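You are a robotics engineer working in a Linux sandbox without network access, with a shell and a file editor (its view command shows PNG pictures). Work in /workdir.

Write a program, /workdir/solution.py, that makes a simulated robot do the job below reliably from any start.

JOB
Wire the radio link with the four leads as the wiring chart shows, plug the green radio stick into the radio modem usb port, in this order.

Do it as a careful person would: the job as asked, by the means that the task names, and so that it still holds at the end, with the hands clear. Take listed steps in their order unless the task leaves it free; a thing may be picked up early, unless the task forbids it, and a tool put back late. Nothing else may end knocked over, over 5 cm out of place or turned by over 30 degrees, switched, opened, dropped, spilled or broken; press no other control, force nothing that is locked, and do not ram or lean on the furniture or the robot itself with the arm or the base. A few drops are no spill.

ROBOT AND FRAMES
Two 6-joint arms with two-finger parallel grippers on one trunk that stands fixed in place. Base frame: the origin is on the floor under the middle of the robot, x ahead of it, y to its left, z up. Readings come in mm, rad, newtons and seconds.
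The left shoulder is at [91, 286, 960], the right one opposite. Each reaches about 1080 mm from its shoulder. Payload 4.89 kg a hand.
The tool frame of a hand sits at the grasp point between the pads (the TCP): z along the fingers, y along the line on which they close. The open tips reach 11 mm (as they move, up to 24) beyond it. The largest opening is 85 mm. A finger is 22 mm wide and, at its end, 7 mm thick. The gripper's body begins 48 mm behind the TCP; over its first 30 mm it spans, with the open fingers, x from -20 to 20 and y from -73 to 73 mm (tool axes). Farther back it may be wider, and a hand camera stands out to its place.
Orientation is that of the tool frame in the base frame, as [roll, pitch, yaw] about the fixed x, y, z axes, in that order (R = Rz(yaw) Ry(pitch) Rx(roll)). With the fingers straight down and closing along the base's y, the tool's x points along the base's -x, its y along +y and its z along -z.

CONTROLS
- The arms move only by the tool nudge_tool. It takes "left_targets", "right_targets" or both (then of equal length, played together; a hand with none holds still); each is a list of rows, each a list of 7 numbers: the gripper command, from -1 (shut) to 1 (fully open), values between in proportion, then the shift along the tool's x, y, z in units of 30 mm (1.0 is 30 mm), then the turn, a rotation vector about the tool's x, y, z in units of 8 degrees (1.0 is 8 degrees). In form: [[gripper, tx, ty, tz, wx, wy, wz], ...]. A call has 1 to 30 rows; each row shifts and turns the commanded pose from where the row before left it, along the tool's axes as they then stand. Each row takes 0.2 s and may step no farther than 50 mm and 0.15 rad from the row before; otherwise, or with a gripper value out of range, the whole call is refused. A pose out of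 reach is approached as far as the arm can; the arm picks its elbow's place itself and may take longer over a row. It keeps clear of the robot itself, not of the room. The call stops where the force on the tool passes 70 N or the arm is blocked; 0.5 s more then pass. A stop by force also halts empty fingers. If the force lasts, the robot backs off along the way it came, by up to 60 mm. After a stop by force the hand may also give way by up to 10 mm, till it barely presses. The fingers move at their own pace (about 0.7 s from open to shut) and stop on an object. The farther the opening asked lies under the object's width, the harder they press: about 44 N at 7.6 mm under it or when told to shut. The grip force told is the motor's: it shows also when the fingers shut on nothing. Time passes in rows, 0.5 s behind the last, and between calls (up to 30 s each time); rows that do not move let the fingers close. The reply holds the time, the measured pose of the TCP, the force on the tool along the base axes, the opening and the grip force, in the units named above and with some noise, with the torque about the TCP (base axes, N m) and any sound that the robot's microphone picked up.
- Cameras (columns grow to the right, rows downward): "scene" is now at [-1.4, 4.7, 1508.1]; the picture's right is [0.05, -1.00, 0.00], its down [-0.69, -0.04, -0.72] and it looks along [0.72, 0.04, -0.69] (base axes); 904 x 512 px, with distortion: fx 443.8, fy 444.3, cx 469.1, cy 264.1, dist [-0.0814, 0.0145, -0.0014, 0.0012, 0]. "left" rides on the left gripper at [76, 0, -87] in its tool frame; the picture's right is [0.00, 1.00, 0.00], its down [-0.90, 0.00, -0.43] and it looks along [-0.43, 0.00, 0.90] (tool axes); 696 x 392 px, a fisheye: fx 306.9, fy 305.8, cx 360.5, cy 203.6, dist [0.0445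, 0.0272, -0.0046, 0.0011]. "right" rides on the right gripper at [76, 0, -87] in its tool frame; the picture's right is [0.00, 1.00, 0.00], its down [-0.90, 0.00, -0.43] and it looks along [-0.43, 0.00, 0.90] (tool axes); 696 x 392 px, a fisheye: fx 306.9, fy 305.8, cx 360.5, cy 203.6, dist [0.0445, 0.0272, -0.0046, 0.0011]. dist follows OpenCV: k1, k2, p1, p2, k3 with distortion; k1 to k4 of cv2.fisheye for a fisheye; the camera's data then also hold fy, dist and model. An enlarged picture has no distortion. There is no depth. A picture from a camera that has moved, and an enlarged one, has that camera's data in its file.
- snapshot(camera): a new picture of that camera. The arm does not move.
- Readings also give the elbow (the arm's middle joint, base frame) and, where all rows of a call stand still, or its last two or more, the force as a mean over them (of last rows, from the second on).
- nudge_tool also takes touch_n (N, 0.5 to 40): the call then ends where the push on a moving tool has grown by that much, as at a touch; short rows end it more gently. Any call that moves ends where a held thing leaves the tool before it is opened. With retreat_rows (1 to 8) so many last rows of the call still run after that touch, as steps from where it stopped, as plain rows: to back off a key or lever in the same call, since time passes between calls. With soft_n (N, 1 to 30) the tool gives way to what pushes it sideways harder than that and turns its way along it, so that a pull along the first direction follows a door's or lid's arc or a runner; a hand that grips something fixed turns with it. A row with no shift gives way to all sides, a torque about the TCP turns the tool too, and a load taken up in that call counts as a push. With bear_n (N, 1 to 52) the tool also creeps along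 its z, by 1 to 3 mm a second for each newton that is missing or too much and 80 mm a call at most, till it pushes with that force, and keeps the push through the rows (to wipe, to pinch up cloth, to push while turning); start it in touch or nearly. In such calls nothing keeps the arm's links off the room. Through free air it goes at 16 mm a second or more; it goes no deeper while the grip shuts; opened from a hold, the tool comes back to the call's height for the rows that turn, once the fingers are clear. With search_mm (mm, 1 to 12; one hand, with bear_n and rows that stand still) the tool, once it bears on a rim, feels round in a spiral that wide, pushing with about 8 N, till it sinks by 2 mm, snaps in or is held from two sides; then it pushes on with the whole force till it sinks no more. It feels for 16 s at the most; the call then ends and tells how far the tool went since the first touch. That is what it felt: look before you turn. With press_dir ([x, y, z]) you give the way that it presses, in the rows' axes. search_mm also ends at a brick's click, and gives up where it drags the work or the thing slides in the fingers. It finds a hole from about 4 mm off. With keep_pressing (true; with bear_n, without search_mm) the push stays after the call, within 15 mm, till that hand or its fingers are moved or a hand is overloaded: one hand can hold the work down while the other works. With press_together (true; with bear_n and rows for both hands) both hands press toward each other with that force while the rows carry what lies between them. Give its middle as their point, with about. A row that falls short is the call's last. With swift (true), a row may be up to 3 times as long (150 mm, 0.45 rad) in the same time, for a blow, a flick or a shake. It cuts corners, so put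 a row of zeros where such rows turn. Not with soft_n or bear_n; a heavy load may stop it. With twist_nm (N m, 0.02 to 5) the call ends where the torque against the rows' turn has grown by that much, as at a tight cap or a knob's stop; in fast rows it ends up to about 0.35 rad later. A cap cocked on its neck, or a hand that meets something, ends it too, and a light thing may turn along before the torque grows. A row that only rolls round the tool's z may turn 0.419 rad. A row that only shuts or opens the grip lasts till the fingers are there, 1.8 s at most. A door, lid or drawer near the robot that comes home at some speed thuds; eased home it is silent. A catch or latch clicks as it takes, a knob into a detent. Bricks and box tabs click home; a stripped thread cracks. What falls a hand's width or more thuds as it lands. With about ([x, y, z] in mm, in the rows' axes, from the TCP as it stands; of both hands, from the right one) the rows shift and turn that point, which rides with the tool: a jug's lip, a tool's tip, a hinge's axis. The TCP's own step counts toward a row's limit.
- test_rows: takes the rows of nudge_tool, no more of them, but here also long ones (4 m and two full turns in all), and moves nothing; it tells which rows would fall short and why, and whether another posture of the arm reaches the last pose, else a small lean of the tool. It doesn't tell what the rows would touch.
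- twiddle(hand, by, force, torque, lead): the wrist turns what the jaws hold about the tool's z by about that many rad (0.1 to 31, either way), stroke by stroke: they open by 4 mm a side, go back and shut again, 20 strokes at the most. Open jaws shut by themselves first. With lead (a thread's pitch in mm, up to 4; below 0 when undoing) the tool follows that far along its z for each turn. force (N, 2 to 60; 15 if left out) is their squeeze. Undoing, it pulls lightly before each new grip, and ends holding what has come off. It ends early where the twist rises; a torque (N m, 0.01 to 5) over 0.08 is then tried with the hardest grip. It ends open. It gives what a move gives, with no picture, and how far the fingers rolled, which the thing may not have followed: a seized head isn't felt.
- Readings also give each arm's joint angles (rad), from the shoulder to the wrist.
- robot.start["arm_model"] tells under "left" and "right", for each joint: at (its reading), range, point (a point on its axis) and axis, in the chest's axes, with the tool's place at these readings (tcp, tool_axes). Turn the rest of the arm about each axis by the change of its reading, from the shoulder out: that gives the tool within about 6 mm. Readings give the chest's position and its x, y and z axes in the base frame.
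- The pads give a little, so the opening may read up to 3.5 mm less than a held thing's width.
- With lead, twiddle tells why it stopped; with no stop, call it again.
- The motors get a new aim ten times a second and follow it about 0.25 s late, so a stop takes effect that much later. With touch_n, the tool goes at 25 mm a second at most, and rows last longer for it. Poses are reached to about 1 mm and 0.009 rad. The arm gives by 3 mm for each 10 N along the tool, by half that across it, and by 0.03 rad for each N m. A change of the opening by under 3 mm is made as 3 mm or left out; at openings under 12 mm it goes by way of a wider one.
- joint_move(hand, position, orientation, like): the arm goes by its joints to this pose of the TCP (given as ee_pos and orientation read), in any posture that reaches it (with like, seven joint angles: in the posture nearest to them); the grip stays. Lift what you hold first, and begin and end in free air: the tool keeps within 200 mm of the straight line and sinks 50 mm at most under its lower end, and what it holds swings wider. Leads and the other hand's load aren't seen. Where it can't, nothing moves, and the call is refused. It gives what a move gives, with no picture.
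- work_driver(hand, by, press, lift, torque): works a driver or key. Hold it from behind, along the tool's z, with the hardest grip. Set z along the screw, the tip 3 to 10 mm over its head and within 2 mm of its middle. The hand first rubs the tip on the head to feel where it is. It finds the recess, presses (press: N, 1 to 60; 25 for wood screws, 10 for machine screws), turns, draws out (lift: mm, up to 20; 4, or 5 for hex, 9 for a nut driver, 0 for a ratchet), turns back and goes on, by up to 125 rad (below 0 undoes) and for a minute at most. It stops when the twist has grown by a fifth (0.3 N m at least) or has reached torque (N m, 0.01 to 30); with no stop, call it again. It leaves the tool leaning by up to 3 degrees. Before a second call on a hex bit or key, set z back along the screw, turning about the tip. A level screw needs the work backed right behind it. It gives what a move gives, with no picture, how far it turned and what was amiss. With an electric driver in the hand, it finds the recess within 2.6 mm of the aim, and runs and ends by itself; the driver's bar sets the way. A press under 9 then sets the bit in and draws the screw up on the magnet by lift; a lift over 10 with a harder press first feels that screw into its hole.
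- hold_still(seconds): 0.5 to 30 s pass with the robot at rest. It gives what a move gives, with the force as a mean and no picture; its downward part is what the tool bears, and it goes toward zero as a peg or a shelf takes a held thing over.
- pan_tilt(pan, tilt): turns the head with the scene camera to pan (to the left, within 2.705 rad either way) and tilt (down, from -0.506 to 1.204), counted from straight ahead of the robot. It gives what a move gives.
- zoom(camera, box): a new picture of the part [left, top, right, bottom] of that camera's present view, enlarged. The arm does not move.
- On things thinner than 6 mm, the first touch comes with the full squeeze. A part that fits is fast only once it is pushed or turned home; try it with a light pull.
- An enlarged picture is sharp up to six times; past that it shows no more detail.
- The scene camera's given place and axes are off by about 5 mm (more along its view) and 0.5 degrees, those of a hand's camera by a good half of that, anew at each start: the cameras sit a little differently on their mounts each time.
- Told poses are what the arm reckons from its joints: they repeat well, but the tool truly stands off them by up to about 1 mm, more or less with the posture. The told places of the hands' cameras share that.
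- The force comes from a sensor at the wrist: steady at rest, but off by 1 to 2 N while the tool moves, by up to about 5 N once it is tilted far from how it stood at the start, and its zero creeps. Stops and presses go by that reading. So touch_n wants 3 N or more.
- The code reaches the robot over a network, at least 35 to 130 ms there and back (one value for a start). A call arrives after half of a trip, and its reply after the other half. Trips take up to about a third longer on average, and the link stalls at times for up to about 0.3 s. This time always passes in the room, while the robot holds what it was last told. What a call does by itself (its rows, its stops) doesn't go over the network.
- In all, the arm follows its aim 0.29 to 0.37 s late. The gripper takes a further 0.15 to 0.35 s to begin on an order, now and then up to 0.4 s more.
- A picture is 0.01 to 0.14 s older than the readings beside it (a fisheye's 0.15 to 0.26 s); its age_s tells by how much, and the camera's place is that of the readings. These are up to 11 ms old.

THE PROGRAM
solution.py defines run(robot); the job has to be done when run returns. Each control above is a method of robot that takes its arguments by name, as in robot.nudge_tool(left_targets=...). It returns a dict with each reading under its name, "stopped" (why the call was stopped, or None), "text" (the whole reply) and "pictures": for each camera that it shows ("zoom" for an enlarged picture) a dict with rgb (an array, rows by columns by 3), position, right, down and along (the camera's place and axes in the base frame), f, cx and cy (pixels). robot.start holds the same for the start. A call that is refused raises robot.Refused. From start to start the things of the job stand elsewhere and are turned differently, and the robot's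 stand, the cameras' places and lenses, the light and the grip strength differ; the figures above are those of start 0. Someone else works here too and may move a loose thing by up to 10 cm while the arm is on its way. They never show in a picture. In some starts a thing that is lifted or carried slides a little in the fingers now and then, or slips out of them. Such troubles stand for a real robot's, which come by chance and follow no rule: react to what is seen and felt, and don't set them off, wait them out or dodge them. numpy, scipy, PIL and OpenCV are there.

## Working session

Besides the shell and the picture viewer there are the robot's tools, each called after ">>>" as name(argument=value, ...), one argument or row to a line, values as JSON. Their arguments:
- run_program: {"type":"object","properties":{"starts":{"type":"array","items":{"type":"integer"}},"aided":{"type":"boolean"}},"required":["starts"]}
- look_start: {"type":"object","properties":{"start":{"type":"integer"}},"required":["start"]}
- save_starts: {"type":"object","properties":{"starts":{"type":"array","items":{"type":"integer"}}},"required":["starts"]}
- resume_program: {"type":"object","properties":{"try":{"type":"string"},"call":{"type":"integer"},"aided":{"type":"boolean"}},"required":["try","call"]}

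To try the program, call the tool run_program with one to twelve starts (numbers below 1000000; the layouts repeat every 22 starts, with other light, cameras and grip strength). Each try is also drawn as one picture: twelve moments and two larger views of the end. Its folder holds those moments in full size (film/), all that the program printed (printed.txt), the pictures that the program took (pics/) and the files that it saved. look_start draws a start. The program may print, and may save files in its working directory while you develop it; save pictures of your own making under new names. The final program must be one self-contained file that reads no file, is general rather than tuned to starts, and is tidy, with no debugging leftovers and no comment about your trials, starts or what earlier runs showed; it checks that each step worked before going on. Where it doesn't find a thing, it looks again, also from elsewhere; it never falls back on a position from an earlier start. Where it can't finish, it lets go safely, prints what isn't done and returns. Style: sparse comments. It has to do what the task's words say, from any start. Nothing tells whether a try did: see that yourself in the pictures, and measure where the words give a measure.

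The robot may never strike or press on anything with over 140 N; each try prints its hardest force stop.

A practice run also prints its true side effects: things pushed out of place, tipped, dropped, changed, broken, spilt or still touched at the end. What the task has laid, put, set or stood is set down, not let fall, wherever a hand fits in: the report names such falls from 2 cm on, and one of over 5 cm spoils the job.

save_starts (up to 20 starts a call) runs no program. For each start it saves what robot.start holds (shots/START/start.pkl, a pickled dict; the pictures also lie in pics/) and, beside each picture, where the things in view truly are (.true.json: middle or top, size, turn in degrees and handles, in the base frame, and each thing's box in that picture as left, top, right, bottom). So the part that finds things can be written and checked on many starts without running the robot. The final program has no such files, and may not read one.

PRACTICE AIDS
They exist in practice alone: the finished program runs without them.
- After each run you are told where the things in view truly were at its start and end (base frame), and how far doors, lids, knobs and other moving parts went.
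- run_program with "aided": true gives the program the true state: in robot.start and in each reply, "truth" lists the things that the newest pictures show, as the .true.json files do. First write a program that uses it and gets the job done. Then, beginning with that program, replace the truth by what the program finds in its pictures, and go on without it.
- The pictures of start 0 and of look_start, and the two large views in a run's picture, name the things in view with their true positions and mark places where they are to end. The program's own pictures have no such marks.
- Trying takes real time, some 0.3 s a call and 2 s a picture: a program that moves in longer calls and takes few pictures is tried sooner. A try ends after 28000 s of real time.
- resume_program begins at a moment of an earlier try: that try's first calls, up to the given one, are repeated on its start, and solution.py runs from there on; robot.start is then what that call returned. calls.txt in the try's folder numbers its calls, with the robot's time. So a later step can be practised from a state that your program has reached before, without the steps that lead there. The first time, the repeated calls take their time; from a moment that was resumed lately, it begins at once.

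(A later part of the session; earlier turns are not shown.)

>>> run_program(
  starts=[101,102,103,104,105,106,107,108,109,110,1241,5300],
)

```text
start 101: the program ran to its end; ended at 938 s after 441 calls; force stops 0; side effects: none; picture: runs/040_start101/film.png
truly, at the start (base frame, mm): blue network lead middle [611.0, 277.0, 743.0]; blue network plug middle [711.0, 340.0, 747.0], turned -84.0 degrees; blue network plug middle [722.0, 236.0, 747.0], turned -84.0 degrees; red trigger lead middle [709.0, 293.0, 752.0]; red trigger plug middle [806.0, 359.0, 747.0], turned -83.0 degrees; red trigger plug middle [819.0, 256.0, 747.0], turned -83.0 degrees; black power lead middle [641.0, 61.0, 743.0]; black power plug middle [744.0, 117.0, 747.0], turned -88.0 degrees; black power plug middle [748.0, 13.0, 747.0], turned -88.0 degrees; yellow network lead middle [720.0, -119.0, 743.0]; yellow network plug middle [815.0, -47.0, 747.0], turned -79.0 degrees; yellow network plug middle [835.0, -149.0, 747.0], turned -79.0 degrees; green radio stick middle [1027.0, 497.0, 748.0], turned -102.0 degrees
truly, at the end (base frame, mm): blue network lead middle [777.0, 35.0, 766.0]; blue network plug middle [881.0, 91.0, 780.0], turned -90.0 degrees; blue network plug middle [881.0, -18.0, 780.0], turned -90.0 degrees; red trigger lead middle [776.0, -102.0, 773.0]; red trigger plug middle [881.0, -62.0, 780.0], turned -90.0 degrees; red trigger plug middle [881.0, -136.0, 780.0], turned -90.0 degrees; black power lead middle [776.0, 359.0, 762.0]; black power plug middle [879.0, 388.0, 780.0], turned -90.0 degrees; black power plug middle [879.0, 318.0, 781.0], turned -90.0 degrees; yellow network lead middle [777.0, 185.0, 762.0]; yellow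 network plug middle [881.0, 236.0, 780.0], turned -90.0 degrees; yellow network plug middle [881.0, 131.0, 780.0], turned -90.0 degrees; green radio stick middle [865.0, 277.0, 780.0], turned -90.0 degrees; radio modem usb port middle [901.0, 277.0, 780.0], turned -90.0 degrees
truly, parts that move: top tool drawer unit drawer slides from 0 (shut) to 405 (open) mm: 0 at the start, 0 to 0 on the way, 0 at the end

start 102: the program ran to its end; ended at 804 s after 392 calls; force stops 0; side effects: none; picture: runs/040_start102/film.png
truly, at the start (base frame, mm): blue network lead middle [599.0, 315.0, 742.0]; blue network plug middle [713.0, 348.0, 747.0], turned -100.0 degrees; blue network plug middle [695.0, 246.0, 747.0], turned -100.0 degrees; red trigger lead middle [727.0, 128.0, 743.0]; red trigger plug middle [821.0, 200.0, 747.0], turned -78.0 degrees; red trigger plug middle [843.0, 99.0, 747.0], turned -78.0 degrees; black power lead middle [685.0, -63.0, 744.0]; black power plug middle [744.0, 45.0, 747.0], turned -52.0 degrees; black power plug middle [794.0, -45.0, 748.0], turned -49.0 degrees; yellow network lead middle [728.0, -145.0, 745.0]; yellow network plug middle [836.0, -94.0, 747.0], turned -88.0 degrees; yellow network plug middle [834.0, -197.0, 747.0], turned -92.0 degrees; green radio stick middle [868.0, 427.0, 748.0], turned -105.0 degrees; yellow cleaning cloth middle [819.0, 708.0, 851.0], its own corners [[948.0, 849.0, 851.0], [688.0, 839.0, 851.0], [695.0, 576.0, 851.0], [954.0, 586.0, 852.0]], 100% lying open
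truly, at the end (base frame, mm): blue network lead middle [777.0, -13.0, 760.0]; blue network plug middle [881.0, 41.0, 780.0], turned -90.0 degrees; blue network plug middle [880.0, -68.0, 780.0], turned -90.0 degrees; red trigger lead middle [776.0, -149.0, 761.0]; red trigger plug middle [881.0, -112.0, 780.0], turned -90.0 degrees; red trigger plug middle [881.0, -186.0, 780.0], turned -90.0 degrees; black power lead middle [776.0, 304.0, 760.0]; black power plug middle [879.0, 338.0, 780.0], turned -90.0 degrees; black power plug middle [879.0, 268.0, 780.0], turned -90.0 degrees; yellow network lead middle [776.0, 133.0, 761.0]; yellow network plug middle [881.0, 185.0, 780.0], turned -90.0 degrees; yellow network plug middle [881.0, 81.0, 780.0], turned -90.0 degrees; green radio stick middle [865.0, 227.0, 780.0], turned -90.0 degrees; radio modem usb port middle [901.0, 227.0, 780.0], turned -90.0 degrees
truly, parts that move: top tool drawer unit drawer slides from 0 (shut) to 405 (open) mm: 0 at the start, 0 to 0 on the way, 0 at the end

start 103: the program ran to its end; ended at 807 s after 411 calls; force stops 0; side effects: none; picture: runs/040_start103/film.png
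truly, at the start (base frame, mm): blue network lead middle [700.0, 333.0, 743.0]; blue network plug middle [805.0, 388.0, 747.0], turned -88.0 degrees; blue network plug middle [808.0, 284.0, 747.0], turned -88.0 degrees; red trigger lead middle [730.0, 0.0, 743.0]; red trigger plug middle [809.0, 92.0, 747.0], turned -62.0 degrees; red trigger plug middle [845.0, -5.0, 747.0], turned -66.0 degrees; black power lead middle [632.0, 2.0, 744.0]; black power plug middle [725.0, 72.0, 747.0], turned -80.0 degrees; black power plug middle [745.0, -33.0, 748.0], turned -81.0 degrees; yellow network lead middle [664.0, -206.0, 743.0]; yellow network plug middle [728.0, -106.0, 747.0], turned -58.0 degrees; yellow network plug middle [782.0, -194.0, 747.0], turned -58.0 degrees; green radio stick middle [938.0, 437.0, 748.0], turned -104.0 degrees
truly, at the end (base frame, mm): blue network lead middle [777.0, -13.0, 762.0]; blue network plug middle [881.0, 41.0, 780.0], turned -90.0 degrees; blue network plug middle [880.0, -68.0, 780.0], turned -90.0 degrees; red trigger lead middle [776.0, -149.0, 761.0]; red trigger plug middle [881.0, -112.0, 780.0], turned -90.0 degrees; red trigger plug middle [881.0, -186.0, 780.0], turned -90.0 degrees; black power lead middle [777.0, 311.0, 760.0]; black power plug middle [879.0, 338.0, 780.0], turned -90.0 degrees; black power plug middle [879.0, 268.0, 780.0], turned -90.0 degrees; yellow network lead middle [777.0, 133.0, 761.0]; yellow network plug middle [881.0, 185.0, 780.0], turned -90.0 degrees; yellow network plug middle [881.0, 81.0, 780.0], turned -90.0 degrees; green radio stick middle [865.0, 227.0, 780.0], turned -90.0 degrees; radio modem usb port middle [901.0, 227.0, 780.0], turned -90.0 degrees
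truly, parts that move: top tool drawer unit drawer slides from 0 (shut) to 405 (open) mm: 0 at the start, 0 to 0 on the way, 0 at the end

start 104: the program ran to its end; ended at 924 s after 363 calls; force stops 0; side effects: none; picture: runs/040_start104/film.png
truly, at the start (base frame, mm): blue network lead middle [709.0, 378.0, 743.0]; blue network plug middle [822.0, 415.0, 747.0], turned -98.0 degrees; blue network plug middle [807.0, 312.0, 747.0], turned -98.0 degrees; red trigger lead middle [733.0, 78.0, 743.0]; red trigger plug middle [783.0, 186.0, 747.0], turned -50.0 degrees; red trigger plug middle [849.0, 106.0, 747.0], turned -50.0 degrees; black power lead middle [699.0, -44.0, 743.0]; black power plug middle [779.0, 32.0, 747.0], turned -66.0 degrees; black power plug middle [821.0, -63.0, 747.0], turned -66.0 degrees; yellow network lead middle [638.0, -162.0, 743.0]; yellow network plug middle [733.0, -92.0, 747.0], turned -80.0 degrees; yellow network plug middle [752.0, -194.0, 747.0], turned -80.0 degrees; green radio stick middle [913.0, 448.0, 748.0], turned -94.0 degrees; yellow cleaning cloth middle [819.0, 708.0, 851.0], its own corners [[948.0, 849.0, 851.0], [688.0, 839.0, 851.0], [695.0, 576.0, 851.0], [954.0, 586.0, 852.0]], 100% lying open
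truly, at the end (base frame, mm): blue network lead middle [683.0, 4.0, 743.0]; blue network plug middle [788.0, 58.0, 747.0], turned -89.0 degrees; blue network plug middle [791.0, -41.0, 747.0], turned -86.0 degrees; red trigger lead middle [681.0, -158.0, 743.0]; red trigger plug middle [786.0, -101.0, 747.0], turned -88.0 degrees; red trigger plug middle [790.0, -206.0, 747.0], turned -87.0 degrees; black power lead middle [783.0, 309.0, 756.0]; black power plug middle [879.0, 338.0, 780.0], turned -90.0 degrees; black power plug middle [822.0, 255.0, 751.0], turned 75.0 degrees; yellow network lead middle [685.0, 150.0, 743.0]; yellow network plug middle [790.0, 194.0, 747.0], turned -95.0 degrees; yellow network plug middle [793.0, 104.0, 747.0], turned -87.0 degrees; green radio stick middle [913.0, 448.0, 748.0], turned -94.0 degrees; radio modem usb port middle [901.0, 227.0, 780.0], turned -90.0 degrees
truly, parts that move: top tool drawer unit drawer slides from 0 (shut) to 405 (open) mm: 0 at the start, 0 to 0 on the way, 0 at the end
Setback: the black plug did not click into DC
Setback: the black plug is not where it was seen
Setback: the black plug is not where it was seen
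Setback: the black plug is not where it was seen
Setback: the black plug is not where it was seen
Setback: the black plug is not where it was seen
Setback: something is in the fingers' way at the black plug
Setback: the black plug is not where it was seen
Setback: the black plug is not where it was seen
Setback: the black plug is not where it was seen
Setback: the black plug is not where it was seen
Setback: the black plug is not where it was seen
Setback: the black plug is not where it was seen
Setback: the black plug is not where it was seen
Setback: the black plug is not where it was seen
Not done: black plug into DC
Not done: yellow plug into LAN
Not done: yellow plug into 2
Not done: blue plug into 3
Not done: blue plug into NET
Not done: red plug into TRIG
Not done: red plug into IN
Not done: green plug into USB

start 105: the program ran to its end; ended at 893 s after 422 calls; force stops 0; side effects: none; picture: runs/040_start105/film.png
truly, at the start (base frame, mm): blue network lead middle [656.0, 412.0, 743.0]; blue network plug middle [766.0, 456.0, 747.0], turned -94.0 degrees; blue network plug middle [758.0, 353.0, 747.0], turned -94.0 degrees; red trigger lead middle [698.0, 283.0, 743.0]; red trigger plug middle [815.0, 299.0, 747.0], turned -108.0 degrees; red trigger plug middle [783.0, 200.0, 747.0], turned -108.0 degrees; black power lead middle [656.0, 30.0, 744.0]; black power plug middle [755.0, 93.0, 747.0], turned -84.0 degrees; black power plug middle [765.0, -11.0, 748.0], turned -83.0 degrees; yellow network lead middle [752.0, 24.0, 743.0]; yellow network plug middle [865.0, 60.0, 747.0], turned -99.0 degrees; yellow network plug middle [849.0, -43.0, 747.0], turned -99.0 degrees; green radio stick middle [889.0, 508.0,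 748.0], turned -78.0 degrees; yellow cleaning cloth middle [819.0, 758.0, 851.0], its own corners [[948.0, 899.0, 851.0], [688.0, 889.0, 851.0], [695.0, 626.0, 851.0], [954.0, 636.0, 852.0]], 100% lying open
truly, at the end (base frame, mm): blue network lead middle [777.0, 36.0, 762.0]; blue network plug middle [880.0, 91.0, 780.0], turned -90.0 degrees; blue network plug middle [880.0, -18.0, 780.0], turned -90.0 degrees; red trigger lead middle [776.0, -99.0, 761.0]; red trigger plug middle [881.0, -62.0, 780.0], turned -90.0 degrees; red trigger plug middle [881.0, -136.0, 780.0], turned -90.0 degrees; black power lead middle [776.0, 357.0, 761.0]; black power plug middle [879.0, 388.0, 780.0], turned -90.0 degrees; black power plug middle [879.0, 318.0, 780.0], turned -90.0 degrees; yellow network lead middle [776.0, 184.0, 763.0]; yellow network plug middle [881.0, 235.0, 780.0], turned -90.0 degrees; yellow network plug middle [880.0, 131.0, 781.0], turned -90.0 degrees; green radio stick middle [864.0, 277.0, 781.0], turned -90.0 degrees; radio modem usb port middle [901.0, 277.0, 780.0], turned -90.0 degrees
truly, parts that move: top tool drawer unit drawer slides from 0 (shut) to 405 (open) mm: 0 at the start, 0 to 0 on the way, 0 at the end

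start 106: the program ran to its end; ended at 802 s after 390 calls; force stops 0; side effects: none; picture: runs/040_start106/film.png
truly, at the start (base frame, mm): blue network lead middle [797.0, 491.0, 743.0]; blue network plug middle [860.0, 391.0, 747.0], turned -174.0 degrees; blue network plug middle [757.0, 379.0, 747.0], turned -174.0 degrees; red trigger lead middle [595.0, 317.0, 745.0]; red trigger plug middle [706.0, 270.0, 747.0], turned -140.0 degrees; red trigger plug middle [625.0, 204.0, 747.0], turned -135.0 degrees; black power lead middle [526.0, 254.0, 743.0]; black power plug middle [644.0, 256.0, 747.0], turned -117.0 degrees; black power plug middle [597.0, 161.0, 747.0], turned -116.0 degrees; yellow network lead middle [394.0, 120.0, 743.0]; yellow network plug middle [461.0, 22.0, 747.0], turned -172.0 degrees; yellow network plug middle [358.0, 7.0, 747.0], turned -172.0 degrees; green radio stick middle [1036.0, 343.0, 748.0], turned -152.0 degrees
truly, at the end (base frame, mm): blue network lead middle [540.0, 149.0, 760.0]; blue network plug middle [652.0, 114.0, 780.0], turned -135.0 degrees; blue network plug middle [575.0, 36.0, 780.0], turned -135.0 degrees; red trigger lead middle [444.0, 53.0, 761.0]; red trigger plug middle [544.0, 5.0, 780.0], turned -135.0 degrees; red trigger plug middle [491.0, -47.0, 780.0], turned -135.0 degrees; black power lead middle [764.0, 373.0, 761.0]; black power plug middle [860.0, 325.0, 780.0], turned -135.0 degrees; black power plug middle [811.0, 275.0, 780.0], turned -135.0 degrees; yellow network lead middle [644.0, 253.0, 761.0]; yellow network plug middle [754.0, 216.0, 780.0], turned -135.0 degrees; yellow network plug middle [681.0, 143.0, 780.0], turned -135.0 degrees; green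 radio stick middle [772.0, 257.0, 781.0], turned -135.0 degrees; radio modem usb port middle [798.0, 231.0, 780.0], turned -135.0 degrees
truly, parts that move: top tool drawer unit drawer slides from 0 (shut) to 405 (open) mm: 0 at the start, 0 to 0 on the way, 0 at the end

start 107: the program ran to its end; ended at 890 s after 421 calls; force stops 0; side effects: none; picture: runs/040_start107/film.png
truly, at the start (base frame, mm): blue network lead middle [664.0, 333.0, 743.0]; blue network plug middle [775.0, 374.0, 747.0], turned -96.0 degrees; blue network plug middle [764.0, 270.0, 747.0], turned -96.0 degrees; red trigger lead middle [747.0, 142.0, 743.0]; red trigger plug middle [848.0, 204.0, 747.0], turned -84.0 degrees; red trigger plug middle [858.0, 101.0, 747.0], turned -84.0 degrees; black power lead middle [661.0, -35.0, 743.0]; black power plug middle [722.0, 65.0, 747.0], turned -58.0 degrees; black power plug middle [778.0, -23.0, 747.0], turned -58.0 degrees; yellow network lead middle [706.0, -161.0, 743.0]; yellow network plug middle [825.0, -162.0, 747.0], turned -117.0 degrees; yellow network plug middle [778.0, -255.0, 747.0], turned -116.0 degrees; green radio stick middle [905.0, 478.0, 748.0], turned -77.0 degrees
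truly, at the end (base frame, mm): blue network lead middle [776.0, -14.0, 766.0]; blue network plug middle [881.0, 41.0, 780.0], turned -90.0 degrees; blue network plug middle [880.0, -68.0, 780.0], turned -90.0 degrees; red trigger lead middle [776.0, -150.0, 760.0]; red trigger plug middle [881.0, -112.0, 780.0], turned -90.0 degrees; red trigger plug middle [881.0, -186.0, 780.0], turned -90.0 degrees; black power lead middle [776.0, 303.0, 761.0]; black power plug middle [879.0, 338.0, 780.0], turned -90.0 degrees; black power plug middle [879.0, 268.0, 780.0], turned -90.0 degrees; yellow network lead middle [777.0, 134.0, 761.0]; yellow network plug middle [881.0, 186.0, 780.0], turned -90.0 degrees; yellow network plug middle [881.0, 81.0, 780.0], turned -90.0 degrees; green radio stick middle [865.0, 227.0, 780.0], turned -90.0 degrees; radio modem usb port middle [901.0, 227.0, 780.0], turned -90.0 degrees
truly, parts that move: top tool drawer unit drawer slides from 0 (shut) to 405 (open) mm: 0 at the start, 0 to 0 on the way, 0 at the end

start 108: the program ran to its end; ended at 883 s after 424 calls; force stops 0; side effects: none; picture: runs/040_start108/film.png
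truly, at the start (base frame, mm): blue network lead middle [630.0, 480.0, 743.0]; blue network plug middle [748.0, 463.0, 747.0], turned -124.0 degrees; blue network plug middle [688.0, 377.0, 748.0], turned -124.0 degrees; red trigger lead middle [686.0, 393.0, 743.0]; red trigger plug middle [779.0, 320.0, 747.0], turned -154.0 degrees; red trigger plug middle [686.0, 274.0, 747.0], turned -154.0 degrees; black power lead middle [547.0, 236.0, 743.0]; black power plug middle [621.0, 146.0, 747.0], turned -167.0 degrees; black power plug middle [520.0, 122.0, 747.0], turned -167.0 degrees; yellow network lead middle [346.0, 92.0, 743.0]; yellow network plug middle [454.0, 45.0, 747.0], turned -139.0 degrees; yellow network plug middle [375.0, -23.0, 747.0], turned -139.0 degrees
truly, at the end (base frame, mm): blue network lead middle [540.0, 149.0, 760.0]; blue network plug middle [652.0, 114.0, 780.0], turned -135.0 degrees; blue network plug middle [575.0, 37.0, 780.0], turned -135.0 degrees; red trigger lead middle [443.0, 52.0, 765.0]; red trigger plug middle [544.0, 5.0, 780.0], turned -135.0 degrees; red trigger plug middle [491.0, -47.0, 780.0], turned -135.0 degrees; black power lead middle [763.0, 372.0, 760.0]; black power plug middle [860.0, 325.0, 780.0], turned -135.0 degrees; black power plug middle [811.0, 275.0, 780.0], turned -135.0 degrees; yellow network lead middle [644.0, 253.0, 761.0]; yellow network plug middle [754.0, 216.0, 780.0], turned -135.0 degrees; yellow network plug middle [681.0, 142.0, 780.0], turned -135.0 degrees; green radio stick middle [772.0, 256.0, 780.0], turned -135.0 degrees; radio modem usb port middle [798.0, 231.0, 780.0], turned -135.0 degrees
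truly, parts that move: top tool drawer unit drawer slides from 0 (shut) to 405 (open) mm: 0 at the start, 0 to 0 on the way, 0 at the end; second tool drawer unit drawer slides from 0 (shut) to 405 (open) mm: 0 at the start, 0 to 0 on the way, 0 at the end

start 109: the program ran to its end; ended at 870 s after 420 calls; force stops 0; side effects: none; picture: runs/040_start109/film.png
truly, at the start (base frame, mm): blue network lead middle [710.0, 384.0, 743.0]; blue network plug middle [826.0, 360.0, 747.0], turned -128.0 degrees; blue network plug middle [762.0, 278.0, 747.0], turned -128.0 degrees; red trigger lead middle [731.0, 22.0, 745.0]; red trigger plug middle [822.0, 98.0, 747.0], turned -76.0 degrees; red trigger plug middle [848.0, -3.0, 747.0], turned -76.0 degrees; black power lead middle [734.0, 1.0, 743.0]; black power plug middle [838.0, 48.0, 747.0], turned -93.0 degrees; black power plug middle [839.0, -56.0, 747.0], turned -92.0 degrees; yellow network lead middle [652.0, -151.0, 743.0]; yellow network plug middle [769.0, -128.0, 747.0], turned -105.0 degrees; yellow network plug middle [742.0, -229.0, 747.0], turned -104.0 degrees; green radio stick middle [881.0, 436.0, 748.0], turned -73.0 degrees; yellow cleaning cloth middle [819.0, 708.0, 851.0], its own corners [[948.0, 849.0, 851.0], [688.0, 839.0, 851.0], [695.0, 576.0, 851.0], [954.0, 586.0, 852.0]], 100% lying open
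truly, at the end (base frame, mm): blue network lead middle [777.0, -13.0, 762.0]; blue network plug middle [880.0, 41.0, 780.0], turned -90.0 degrees; blue network plug middle [880.0, -68.0, 780.0], turned -90.0 degrees; red trigger lead middle [777.0, -148.0, 760.0]; red trigger plug middle [881.0, -112.0, 780.0], turned -90.0 degrees; red trigger plug middle [881.0, -186.0, 780.0], turned -90.0 degrees; black power lead middle [776.0, 303.0, 761.0]; black power plug middle [879.0, 338.0, 780.0], turned -90.0 degrees; black power plug middle [879.0, 268.0, 780.0], turned -90.0 degrees; yellow network lead middle [777.0, 134.0, 761.0]; yellow network plug middle [881.0, 186.0, 780.0], turned -90.0 degrees; yellow network plug middle [881.0, 81.0, 780.0], turned -90.0 degrees; green radio stick middle [865.0, 227.0, 780.0], turned -90.0 degrees; radio modem usb port middle [901.0, 227.0, 780.0], turned -90.0 degrees
truly, parts that move: top tool drawer unit drawer slides from 0 (shut) to 405 (open) mm: 0 at the start, 0 to 0 on the way, 0 at the end

start 110: the program ran to its end; ended at 944 s after 444 calls; force stops 0; side effects: none; picture: runs/040_start110/film.png
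truly, at the start (base frame, mm): blue network lead middle [738.0, 422.0, 743.0]; blue network plug middle [855.0, 400.0, 747.0], turned -127.0 degrees; blue network plug middle [792.0, 317.0, 747.0], turned -127.0 degrees; red trigger lead middle [682.0, 144.0, 743.0]; red trigger plug middle [783.0, 205.0, 747.0], turned -85.0 degrees; red trigger plug middle [793.0, 101.0, 747.0], turned -85.0 degrees; black power lead middle [613.0, 73.0, 744.0]; black power plug middle [705.0, 147.0, 748.0], turned -76.0 degrees; black power plug middle [726.0, 46.0, 747.0], turned -75.0 degrees; yellow network lead middle [682.0, -231.0, 743.0]; yellow network plug middle [772.0, -155.0, 747.0], turned -76.0 degrees; yellow network plug middle [798.0, -256.0, 747.0], turned -76.0 degrees; green radio stick middle [998.0, 486.0, 748.0], turned -68.0 degrees; yellow cleaning cloth middle [819.0, 708.0, 851.0], its own corners [[948.0, 849.0, 851.0], [688.0, 839.0, 851.0], [695.0, 576.0, 851.0], [954.0, 586.0, 852.0]], 100% lying open
truly, at the end (base frame, mm): blue network lead middle [779.0, -14.0, 774.0]; blue network plug middle [881.0, 41.0, 780.0], turned -90.0 degrees; blue network plug middle [881.0, -68.0, 780.0], turned -90.0 degrees; red trigger lead middle [776.0, -149.0, 760.0]; red trigger plug middle [881.0, -112.0, 780.0], turned -90.0 degrees; red trigger plug middle [881.0, -186.0, 780.0], turned -90.0 degrees; black power lead middle [777.0, 314.0, 760.0]; black power plug middle [879.0, 338.0, 780.0], turned -90.0 degrees; black power plug middle [879.0, 267.0, 780.0], turned -89.0 degrees; yellow network lead middle [777.0, 134.0, 761.0]; yellow network plug middle [881.0, 185.0, 780.0], turned -90.0 degrees; yellow network plug middle [881.0, 81.0, 780.0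], turned -90.0 degrees; green radio stick middle [864.0, 227.0, 780.0], turned -90.0 degrees; radio modem usb port middle [901.0, 227.0, 780.0], turned -90.0 degrees
truly, parts that move: top tool drawer unit drawer slides from 0 (shut) to 405 (open) mm: 0 at the start, 0 to 0 on the way, 0 at the end

start 1241: the program ran to its end; ended at 998 s after 491 calls; force stops 0; side effects: none; picture: runs/040_start1241/film.png
truly, at the start (base frame, mm): blue network lead middle [720.0, 434.0, 743.0]; blue network plug middle [838.0, 446.0, 747.0], turned -110.0 degrees; blue network plug middle [802.0, 348.0, 747.0], turned -110.0 degrees; red trigger lead middle [637.0, 309.0, 743.0]; red trigger plug middle [754.0, 291.0, 747.0], turned -125.0 degrees; red trigger plug middle [695.0, 205.0, 747.0], turned -124.0 degrees; black power lead middle [531.0, 316.0, 745.0]; black power plug middle [640.0, 266.0, 748.0], turned -139.0 degrees; black power plug middle [552.0, 201.0, 747.0], turned -143.0 degrees; yellow network lead middle [384.0, 86.0, 743.0]; yellow network plug middle [489.0, 32.0, 747.0], turned -143.0 degrees; yellow network plug middle [406.0, -30.0, 747.0], turned -143.0 degrees
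truly, at the end (base frame, mm): blue network lead middle [540.0, 148.0, 763.0]; blue network plug middle [652.0, 114.0, 780.0], turned -135.0 degrees; blue network plug middle [574.0, 36.0, 780.0], turned -135.0 degrees; red trigger lead middle [444.0, 53.0, 761.0]; red trigger plug middle [544.0, 5.0, 780.0], turned -135.0 degrees; red trigger plug middle [491.0, -47.0, 780.0], turned -135.0 degrees; black power lead middle [760.0, 369.0, 761.0]; black power plug middle [860.0, 325.0, 780.0], turned -135.0 degrees; black power plug middle [811.0, 275.0, 780.0], turned -135.0 degrees; yellow network lead middle [644.0, 254.0, 766.0]; yellow network plug middle [754.0, 216.0, 780.0], turned -135.0 degrees; yellow network plug middle [680.0, 142.0, 780.0], turned -135.0 degrees; green radio stick middle [772.0, 256.0, 781.0], turned -135.0 degrees; radio modem usb port middle [798.0, 231.0, 780.0], turned -135.0 degrees
truly, parts that move: top tool drawer unit drawer slides from 0 (shut) to 405 (open) mm: 0 at the start, 0 to 0 on the way, 0 at the end; second tool drawer unit drawer slides from 0 (shut) to 405 (open) mm: 0 at the start, 0 to 0 on the way, 0 at the end

start 5300: the program ran to its end; ended at 953 s after 484 calls; force stops 0; side effects: none; picture: runs/040_start5300/film.png
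truly, at the start (base frame, mm): blue network lead middle [630.0, 480.0, 743.0]; blue network plug middle [748.0, 463.0, 747.0], turned -124.0 degrees; blue network plug middle [688.0, 377.0, 748.0], turned -124.0 degrees; red trigger lead middle [686.0, 393.0, 743.0]; red trigger plug middle [779.0, 320.0, 747.0], turned -154.0 degrees; red trigger plug middle [686.0, 274.0, 747.0], turned -154.0 degrees; black power lead middle [547.0, 236.0, 743.0]; black power plug middle [621.0, 146.0, 747.0], turned -167.0 degrees; black power plug middle [520.0, 122.0, 747.0], turned -167.0 degrees; yellow network lead middle [346.0, 92.0, 743.0]; yellow network plug middle [454.0, 45.0, 747.0], turned -139.0 degrees; yellow network plug middle [375.0, -23.0, 747.0], turned -139.0 degrees
truly, at the end (base frame, mm): blue network lead middle [540.0, 148.0, 761.0]; blue network plug middle [652.0, 114.0, 780.0], turned -135.0 degrees; blue network plug middle [574.0, 36.0, 780.0], turned -135.0 degrees; red trigger lead middle [444.0, 53.0, 762.0]; red trigger plug middle [544.0, 5.0, 780.0], turned -135.0 degrees; red trigger plug middle [491.0, -47.0, 780.0], turned -135.0 degrees; black power lead middle [764.0, 373.0, 761.0]; black power plug middle [860.0, 325.0, 780.0], turned -135.0 degrees; black power plug middle [811.0, 275.0, 780.0], turned -135.0 degrees; yellow network lead middle [645.0, 253.0, 762.0]; yellow network plug middle [754.0, 216.0, 780.0], turned -135.0 degrees; yellow network plug middle [680.0, 142.0, 780.0], turned -135.0 degrees; green radio stick middle [772.0, 256.0, 780.0], turned -135.0 degrees; radio modem usb port middle [798.0, 231.0, 780.0], turned -135.0 degrees
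truly, parts that move: top tool drawer unit drawer slides from 0 (shut) to 405 (open) mm: 0 at the start, 0 to 0 on the way, 0 at the end; second tool drawer unit drawer slides from 0 (shut) to 405 (open) mm: 0 at the start, 0 to 0 on the way, 0 at the end
Setback: something is in the fingers' way at the green plug
```

```bash
cd /workdir && ls runs/040_start104/pics | grep png | tr '\n' ' '; echo; sed -n 150,300p runs/040_start104/calls.txt | tr '\n' ';' ; echo; cat mont.py; cat build.sh; cat mkres.sh; cat revive.py
```

```text
000_left.png 000_right.png 000_scene.png 004_scene.png 005_zoom.png 006_zoom.png 007_zoom.png 010_left.png 012_left.png 015_left.png 017_left.png 020_left.png 024_right.png 026_right.png 029_right.png 031_right.png 034_right.png 036_zoom.png 037_zoom.png 038_zoom.png 042_zoom.png 056_zoom.png 057_zoom.png 058_zoom.png 062_zoom.png 075_zoom.png 076_zoom.png 077_zoom.png 081_zoom.png 093_zoom.png 094_zoom.png 095_zoom.png 099_zoom.png 111_zoom.png 112_zoom.png 113_zoom.png 117_zoom.png 129_zoom.png 130_zoom.png 131_zoom.png 134_zoom.png 146_zoom.png 147_zoom.png 148_zoom.png 150_zoom.png 152_zoom.png 159_zoom.png 162_zoom.png 164_zoom.png 173_zoom.png 174_zoom.png 175_zoom.png 178_zoom.png 180_zoom.png 182_zoom.png 189_zoom.png 193_zoom.png 195_zoom.png 196_zoom.png 198_zoom.png 205_zoom.png 207_zoom.png 213_zoom.png 215_zoom.png 220_zoom.png 222_zoom.png 228_zoom.png 230_zoom.png 241_zoom.png 242_zoom.png 244_zoom.png 245_zoom.png 246_zoom.png 248_zoom.png 251_zoom.png 253_zoom.png 255_zoom.png 256_zoom.png 257_zoom.png 259_zoom.png 262_zoom.png 264_zoom.png 266_zoom.png 267_zoom.png 268_zoom.png 270_zoom.png 273_zoom.png 275_zoom.png 277_zoom.png 278_zoom.png 279_zoom.png 281_zoom.png 283_zoom.png 286_zoom.png 288_zoom.png 289_zoom.png 290_zoom.png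 292_zoom.png 295_zoom.png 296_zoom.png 297_zoom.png 299_zoom.png 302_zoom.png 304_zoom.png 306_zoom.png 313_zoom.png 314_zoom.png 315_zoom.png 317_zoom.png 320_zoom.png 322_zoom.png 324_zoom.png 325_zoom.png 326_zoom.png 328_zoom.png 330_zoom.png 332_zoom.png 334_zoom.png 336_zoom.png 339_zoom.png 340_zoom.png 341_zoom.png 343_zoom.png 345_zoom.png 347_zoom.png 348_zoom.png 349_zoom.png 351_zoom.png 353_zoom.png 356_zoom.png 358_zoom.png 360_zoom.png 362_zoom.png 363_zoom.png 364_zoom.png 366_zoom.png 368_zoom.png 370_zoom.png 373_zoom.png 374_zoom.png 375_zoom.png 377_zoom.png 379_zoom.png 381_zoom.png 383_zoom.png 385_zoom.png 387_zoom.png 388_zoom.png 389_zoom.png 392_zoom.png 394_zoom.png 396_zoom.png 397_zoom.png 398_zoom.png 400_zoom.png 402_zoom.png 404_zoom.png 406_zoom.png 
150 369.5 s nudge_tool;151 369.5 s zoom;152 370.9 s nudge_tool;153 370.9 s zoom;154 371.8 s nudge_tool;155 372.6 s nudge_tool;156 374.2 s nudge_tool;157 375.4 s nudge_tool;158 376.5 s nudge_tool;159 377.7 s nudge_tool;160 377.7 s zoom;161 383.4 s nudge_tool;162 389.4 s nudge_tool;163 389.5 s zoom;164 390.9 s nudge_tool;165 390.9 s zoom;166 391.1 s zoom;167 391.9 s nudge_tool;168 392.0 s zoom;169 392.9 s nudge_tool;170 393.7 s nudge_tool;171 395.3 s nudge_tool;172 412.1 s nudge_tool;173 413.4 s nudge_tool;174 413.4 s zoom;175 414.5 s nudge_tool;176 414.6 s zoom;177 415.4 s nudge_tool;178 416.3 s nudge_tool;179 433.7 s nudge_tool;180 434.9 s nudge_tool;181 434.9 s zoom;182 436.0 s nudge_tool;183 436.0 s zoom;184 436.9 s nudge_tool;185 437.7 s nudge_tool;186 455.2 s nudge_tool;187 456.4 s nudge_tool;188 456.5 s zoom;189 457.5 s nudge_tool;190 457.5 s zoom;191 458.4 s nudge_tool;192 459.3 s nudge_tool;193 476.5 s nudge_tool;194 477.8 s nudge_tool;195 477.8 s zoom;196 478.8 s nudge_tool;197 478.9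 s zoom;198 479.8 s nudge_tool;199 480.6 s nudge_tool;200 498.3 s nudge_tool;201 499.6 s nudge_tool;202 501.6 s nudge_tool;203 504.0 s nudge_tool;204 505.2 s nudge_tool;205 506.6 s nudge_tool;206 508.1 s nudge_tool;207 508.1 s zoom;208 508.4 s zoom;209 512.3 s nudge_tool;210 512.4 s zoom;211 512.4 s zoom;212 512.4 s zoom;213 521.5 s nudge_tool;214 521.5 s zoom;215 530.1 s nudge_tool;216 530.2 s zoom;217 538.2 s nudge_tool;218 538.2 s zoom;219 544.2 s nudge_tool;220 544.2 s zoom;221 544.3 s zoom;222 544.4 s zoom;223 553.2 s nudge_tool;224 553.3 s zoom;225 561.5 s nudge_tool;226 561.5 s zoom;227 569.5 s nudge_tool;228 569.5 s zoom;229 575.0 s nudge_tool;230 575.1 s zoom;231 575.1 s zoom;232 575.2 s zoom;233 583.6 s nudge_tool;234 583.6 s zoom;235 591.6 s nudge_tool;236 591.7 s zoom;237 599.3 s nudge_tool;238 599.4 s zoom;239 605.0 s nudge_tool;240 605.0 s zoom;241 605.0 s zoom;242 605.1 s zoom;243 614.1 s nudge_tool;244 614.1 s zoom;245 622.7 s nudge_tool;246 622.7 s zoom;247 630.5 s nudge_tool;248 630.5 s zoom;249 636.4 s nudge_tool;250 636.5 s zoom;251 636.5 s zoom;252 636.6 s zoom;253 645.1 s nudge_tool;254 645.1 s zoom;255 650.9 s nudge_tool;256 651.9 s nudge_tool;257 651.9 s zoom;258 652.0 s zoom;259 652.0 s zoom;260 660.9 s nudge_tool;261 661.0 s zoom;262 669.1 s nudge_tool;263 669.1 s zoom;264 672.4 s nudge_tool;265 672.4 s zoom;266 675.7 s nudge_tool;267 675.7 s zoom;268 678.8 s nudge_tool;269 679.6 s nudge_tool;270 681.4 s nudge_tool;271 682.5 s nudge_tool;272 683.9 s nudge_tool;273 688.5 s nudge_tool;274 688.6 s zoom;275 688.6 s zoom;276 688.7 s zoom;277 697.7 s nudge_tool;278 697.7 s zoom;279 705.6 s nudge_tool;280 705.7 s zoom;281 708.9 s nudge_tool;282 708.9 s zoom;283 715.1 s nudge_tool;284 715.2 s zoom;285 715.2 s zoom;286 715.3 s zoom;287 724.0 s nudge_tool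;288 724.1 s zoom;289 727.4 s nudge_tool;290 727.5 s zoom;291 734.4 s nudge_tool;292 734.5 s zoom;293 737.5 s nudge_tool;294 737.5 s zoom;295 740.8 s nudge_tool;296 740.8 s zoom;297 747.4 s nudge_tool;298 747.4 s zoom;299 747.5 s zoom;300 747.5 s zoom;
import cv2,numpy as np,sys,glob
def mont(ims,cols,out,labels=None,w=None):
    w=w or ims[0].shape[1]; h=int(round(w*ims[0].shape[0]/ims[0].shape[1]))
    o=[]
    for i,im in enumerate(ims):
        s=min(w/im.shape[1],h/im.shape[0]); t=cv2.resize(im,None,fx=s,fy=s,interpolation=cv2.INTER_AREA if s<1 else cv2.INTER_CUBIC)[:h,:w]
        if t.ndim==2: t=cv2.cvtColor(t,cv2.COLOR_GRAY2BGR)
        c=np.zeros((h,w,3),np.uint8); c[:t.shape[0],:t.shape[1]]=t
        if labels: cv2.putText(c,str(labels[i]),(4,16),0,0.5,(255,0,255),1)
        o.append(c)
    while len(o)%cols: o.append(o[0]*0)
    cv2.imwrite(out,np.vstack([np.hstack(o[i:i+cols]) for i in range(0,len(o),cols)]))
if __name__=='__main__':
    run=glob.glob(f'runs/{sys.argv[1]}*')[0]; cols=int(sys.argv[2]); w=int(sys.argv[3])
    fs=[f for n in sys.argv[4:] for f in sorted(glob.glob(f'{run}/pics/{int(n):03d}_*.png'))]
    mont([cv2.imread(f) for f in fs],cols,'v/a.png',[f.split('/')[-1][:-4] for f in fs],w)
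#!/bin/bash
# usage: build.sh [main file]  -> solution.py (with tracing) and lib.py (for offline use)
cd /workdir
cat src/[a-w]_*.py > /tmp/body.py
cat /tmp/body.py src/z_trace.py > lib.py
cat /tmp/body.py src/z_trace.py $1 > solution.py
python3 -m py_compile solution.py
#!/bin/bash
# mkres.sh "RUN OVERVIEW TIME" ... : solution.py that revives whichever moment is nearest in time and goes on with the job
cd /workdir; : > /tmp/main.py; i=0; L=""
for a in "$@"; do set -- $a; python3 revive.py $1 $2 | sed "s/def revive(/def revive$i(/" >> /tmp/main.py; L="$L ($3, revive$i),"; i=$((i+1)); done
cat >> /tmp/main.py <<E2
def run(robot):
    job = min([$L], key=lambda r: abs(r[0] - robot.start["time_s"]))[1](robot)
    job.cell.survey = lambda: None
$(cat ${EXTRA:-/dev/null})
    job.work(); job.withdraw(); job.cell.overview(); print(job.missing())
E2
./build.sh /tmp/main.py
# revive.py RUN N : python source of revive(robot) that rebuilds a Job from overview N of a run
import sys,glob,pickle
run=glob.glob(f'/workdir/runs/{sys.argv[1]}*')[0]; bp,bh,mounts,plugged=pickle.load(open(f'{run}/over{int(sys.argv[2]):02d}.pkl','rb'))
S=pickle.load(open('/workdir/shots/0/start.pkl','rb'))
model={k:{a:(b.tolist() if hasattr(b,"tolist") else b) for a,b in v.items()} for k,v in S["arm_model"].items() if isinstance(v,dict)}
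print(f'''
def revive(robot):
    robot.start.setdefault("arm_model", {model!r})
    robot.start["pictures"] = {{c: robot.snapshot(camera=c)["pictures"][c] for c in ("scene", "left", "right")}}
    job = Job(robot); cell = job.cell
    cell.bench, cell.plugged = Pose.level({bp.tolist()}, {float(bh)}), {plugged!r}
    cell.mounts = {{k: np.array(v) for k, v in { {k:v.tolist() for k,v in mounts.items()}!r}.items()}}
    cell.homes = {{side: cell.find_home(arm) for side, arm in cell.arms.items()}}
    for side, arm in cell.arms.items():
        arm.opening = 0 if arm.squeeze > 5 else arm.gap
        arm.joints = {{"left": [-0.23, 0.183, 0.0, 1.702, 1.885, 1.571, -0.229], "right": [0.379, 0.227, 0.0, 1.426, 1.655, 1.569, 0.38]}}[side]
    return job
''')
```

View /workdir/runs/040_start104/film.png

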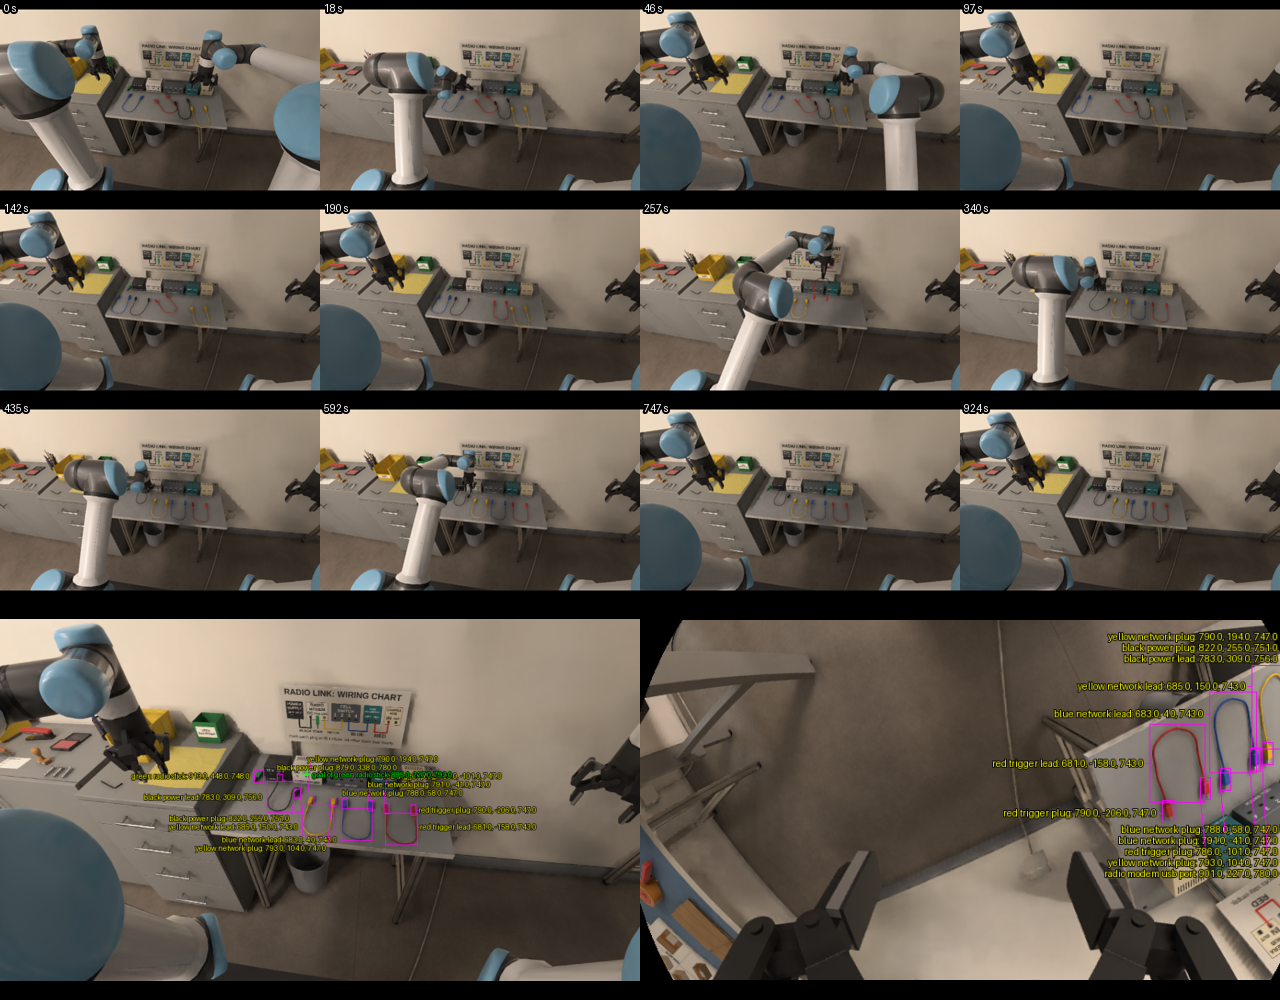

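```bash
cd /workdir && python3 mont.py 040_start104 4 400 150 152 159 162 173 178 180 182 189 193 196 198 205 207 215 230
```

```text
(no output)
```

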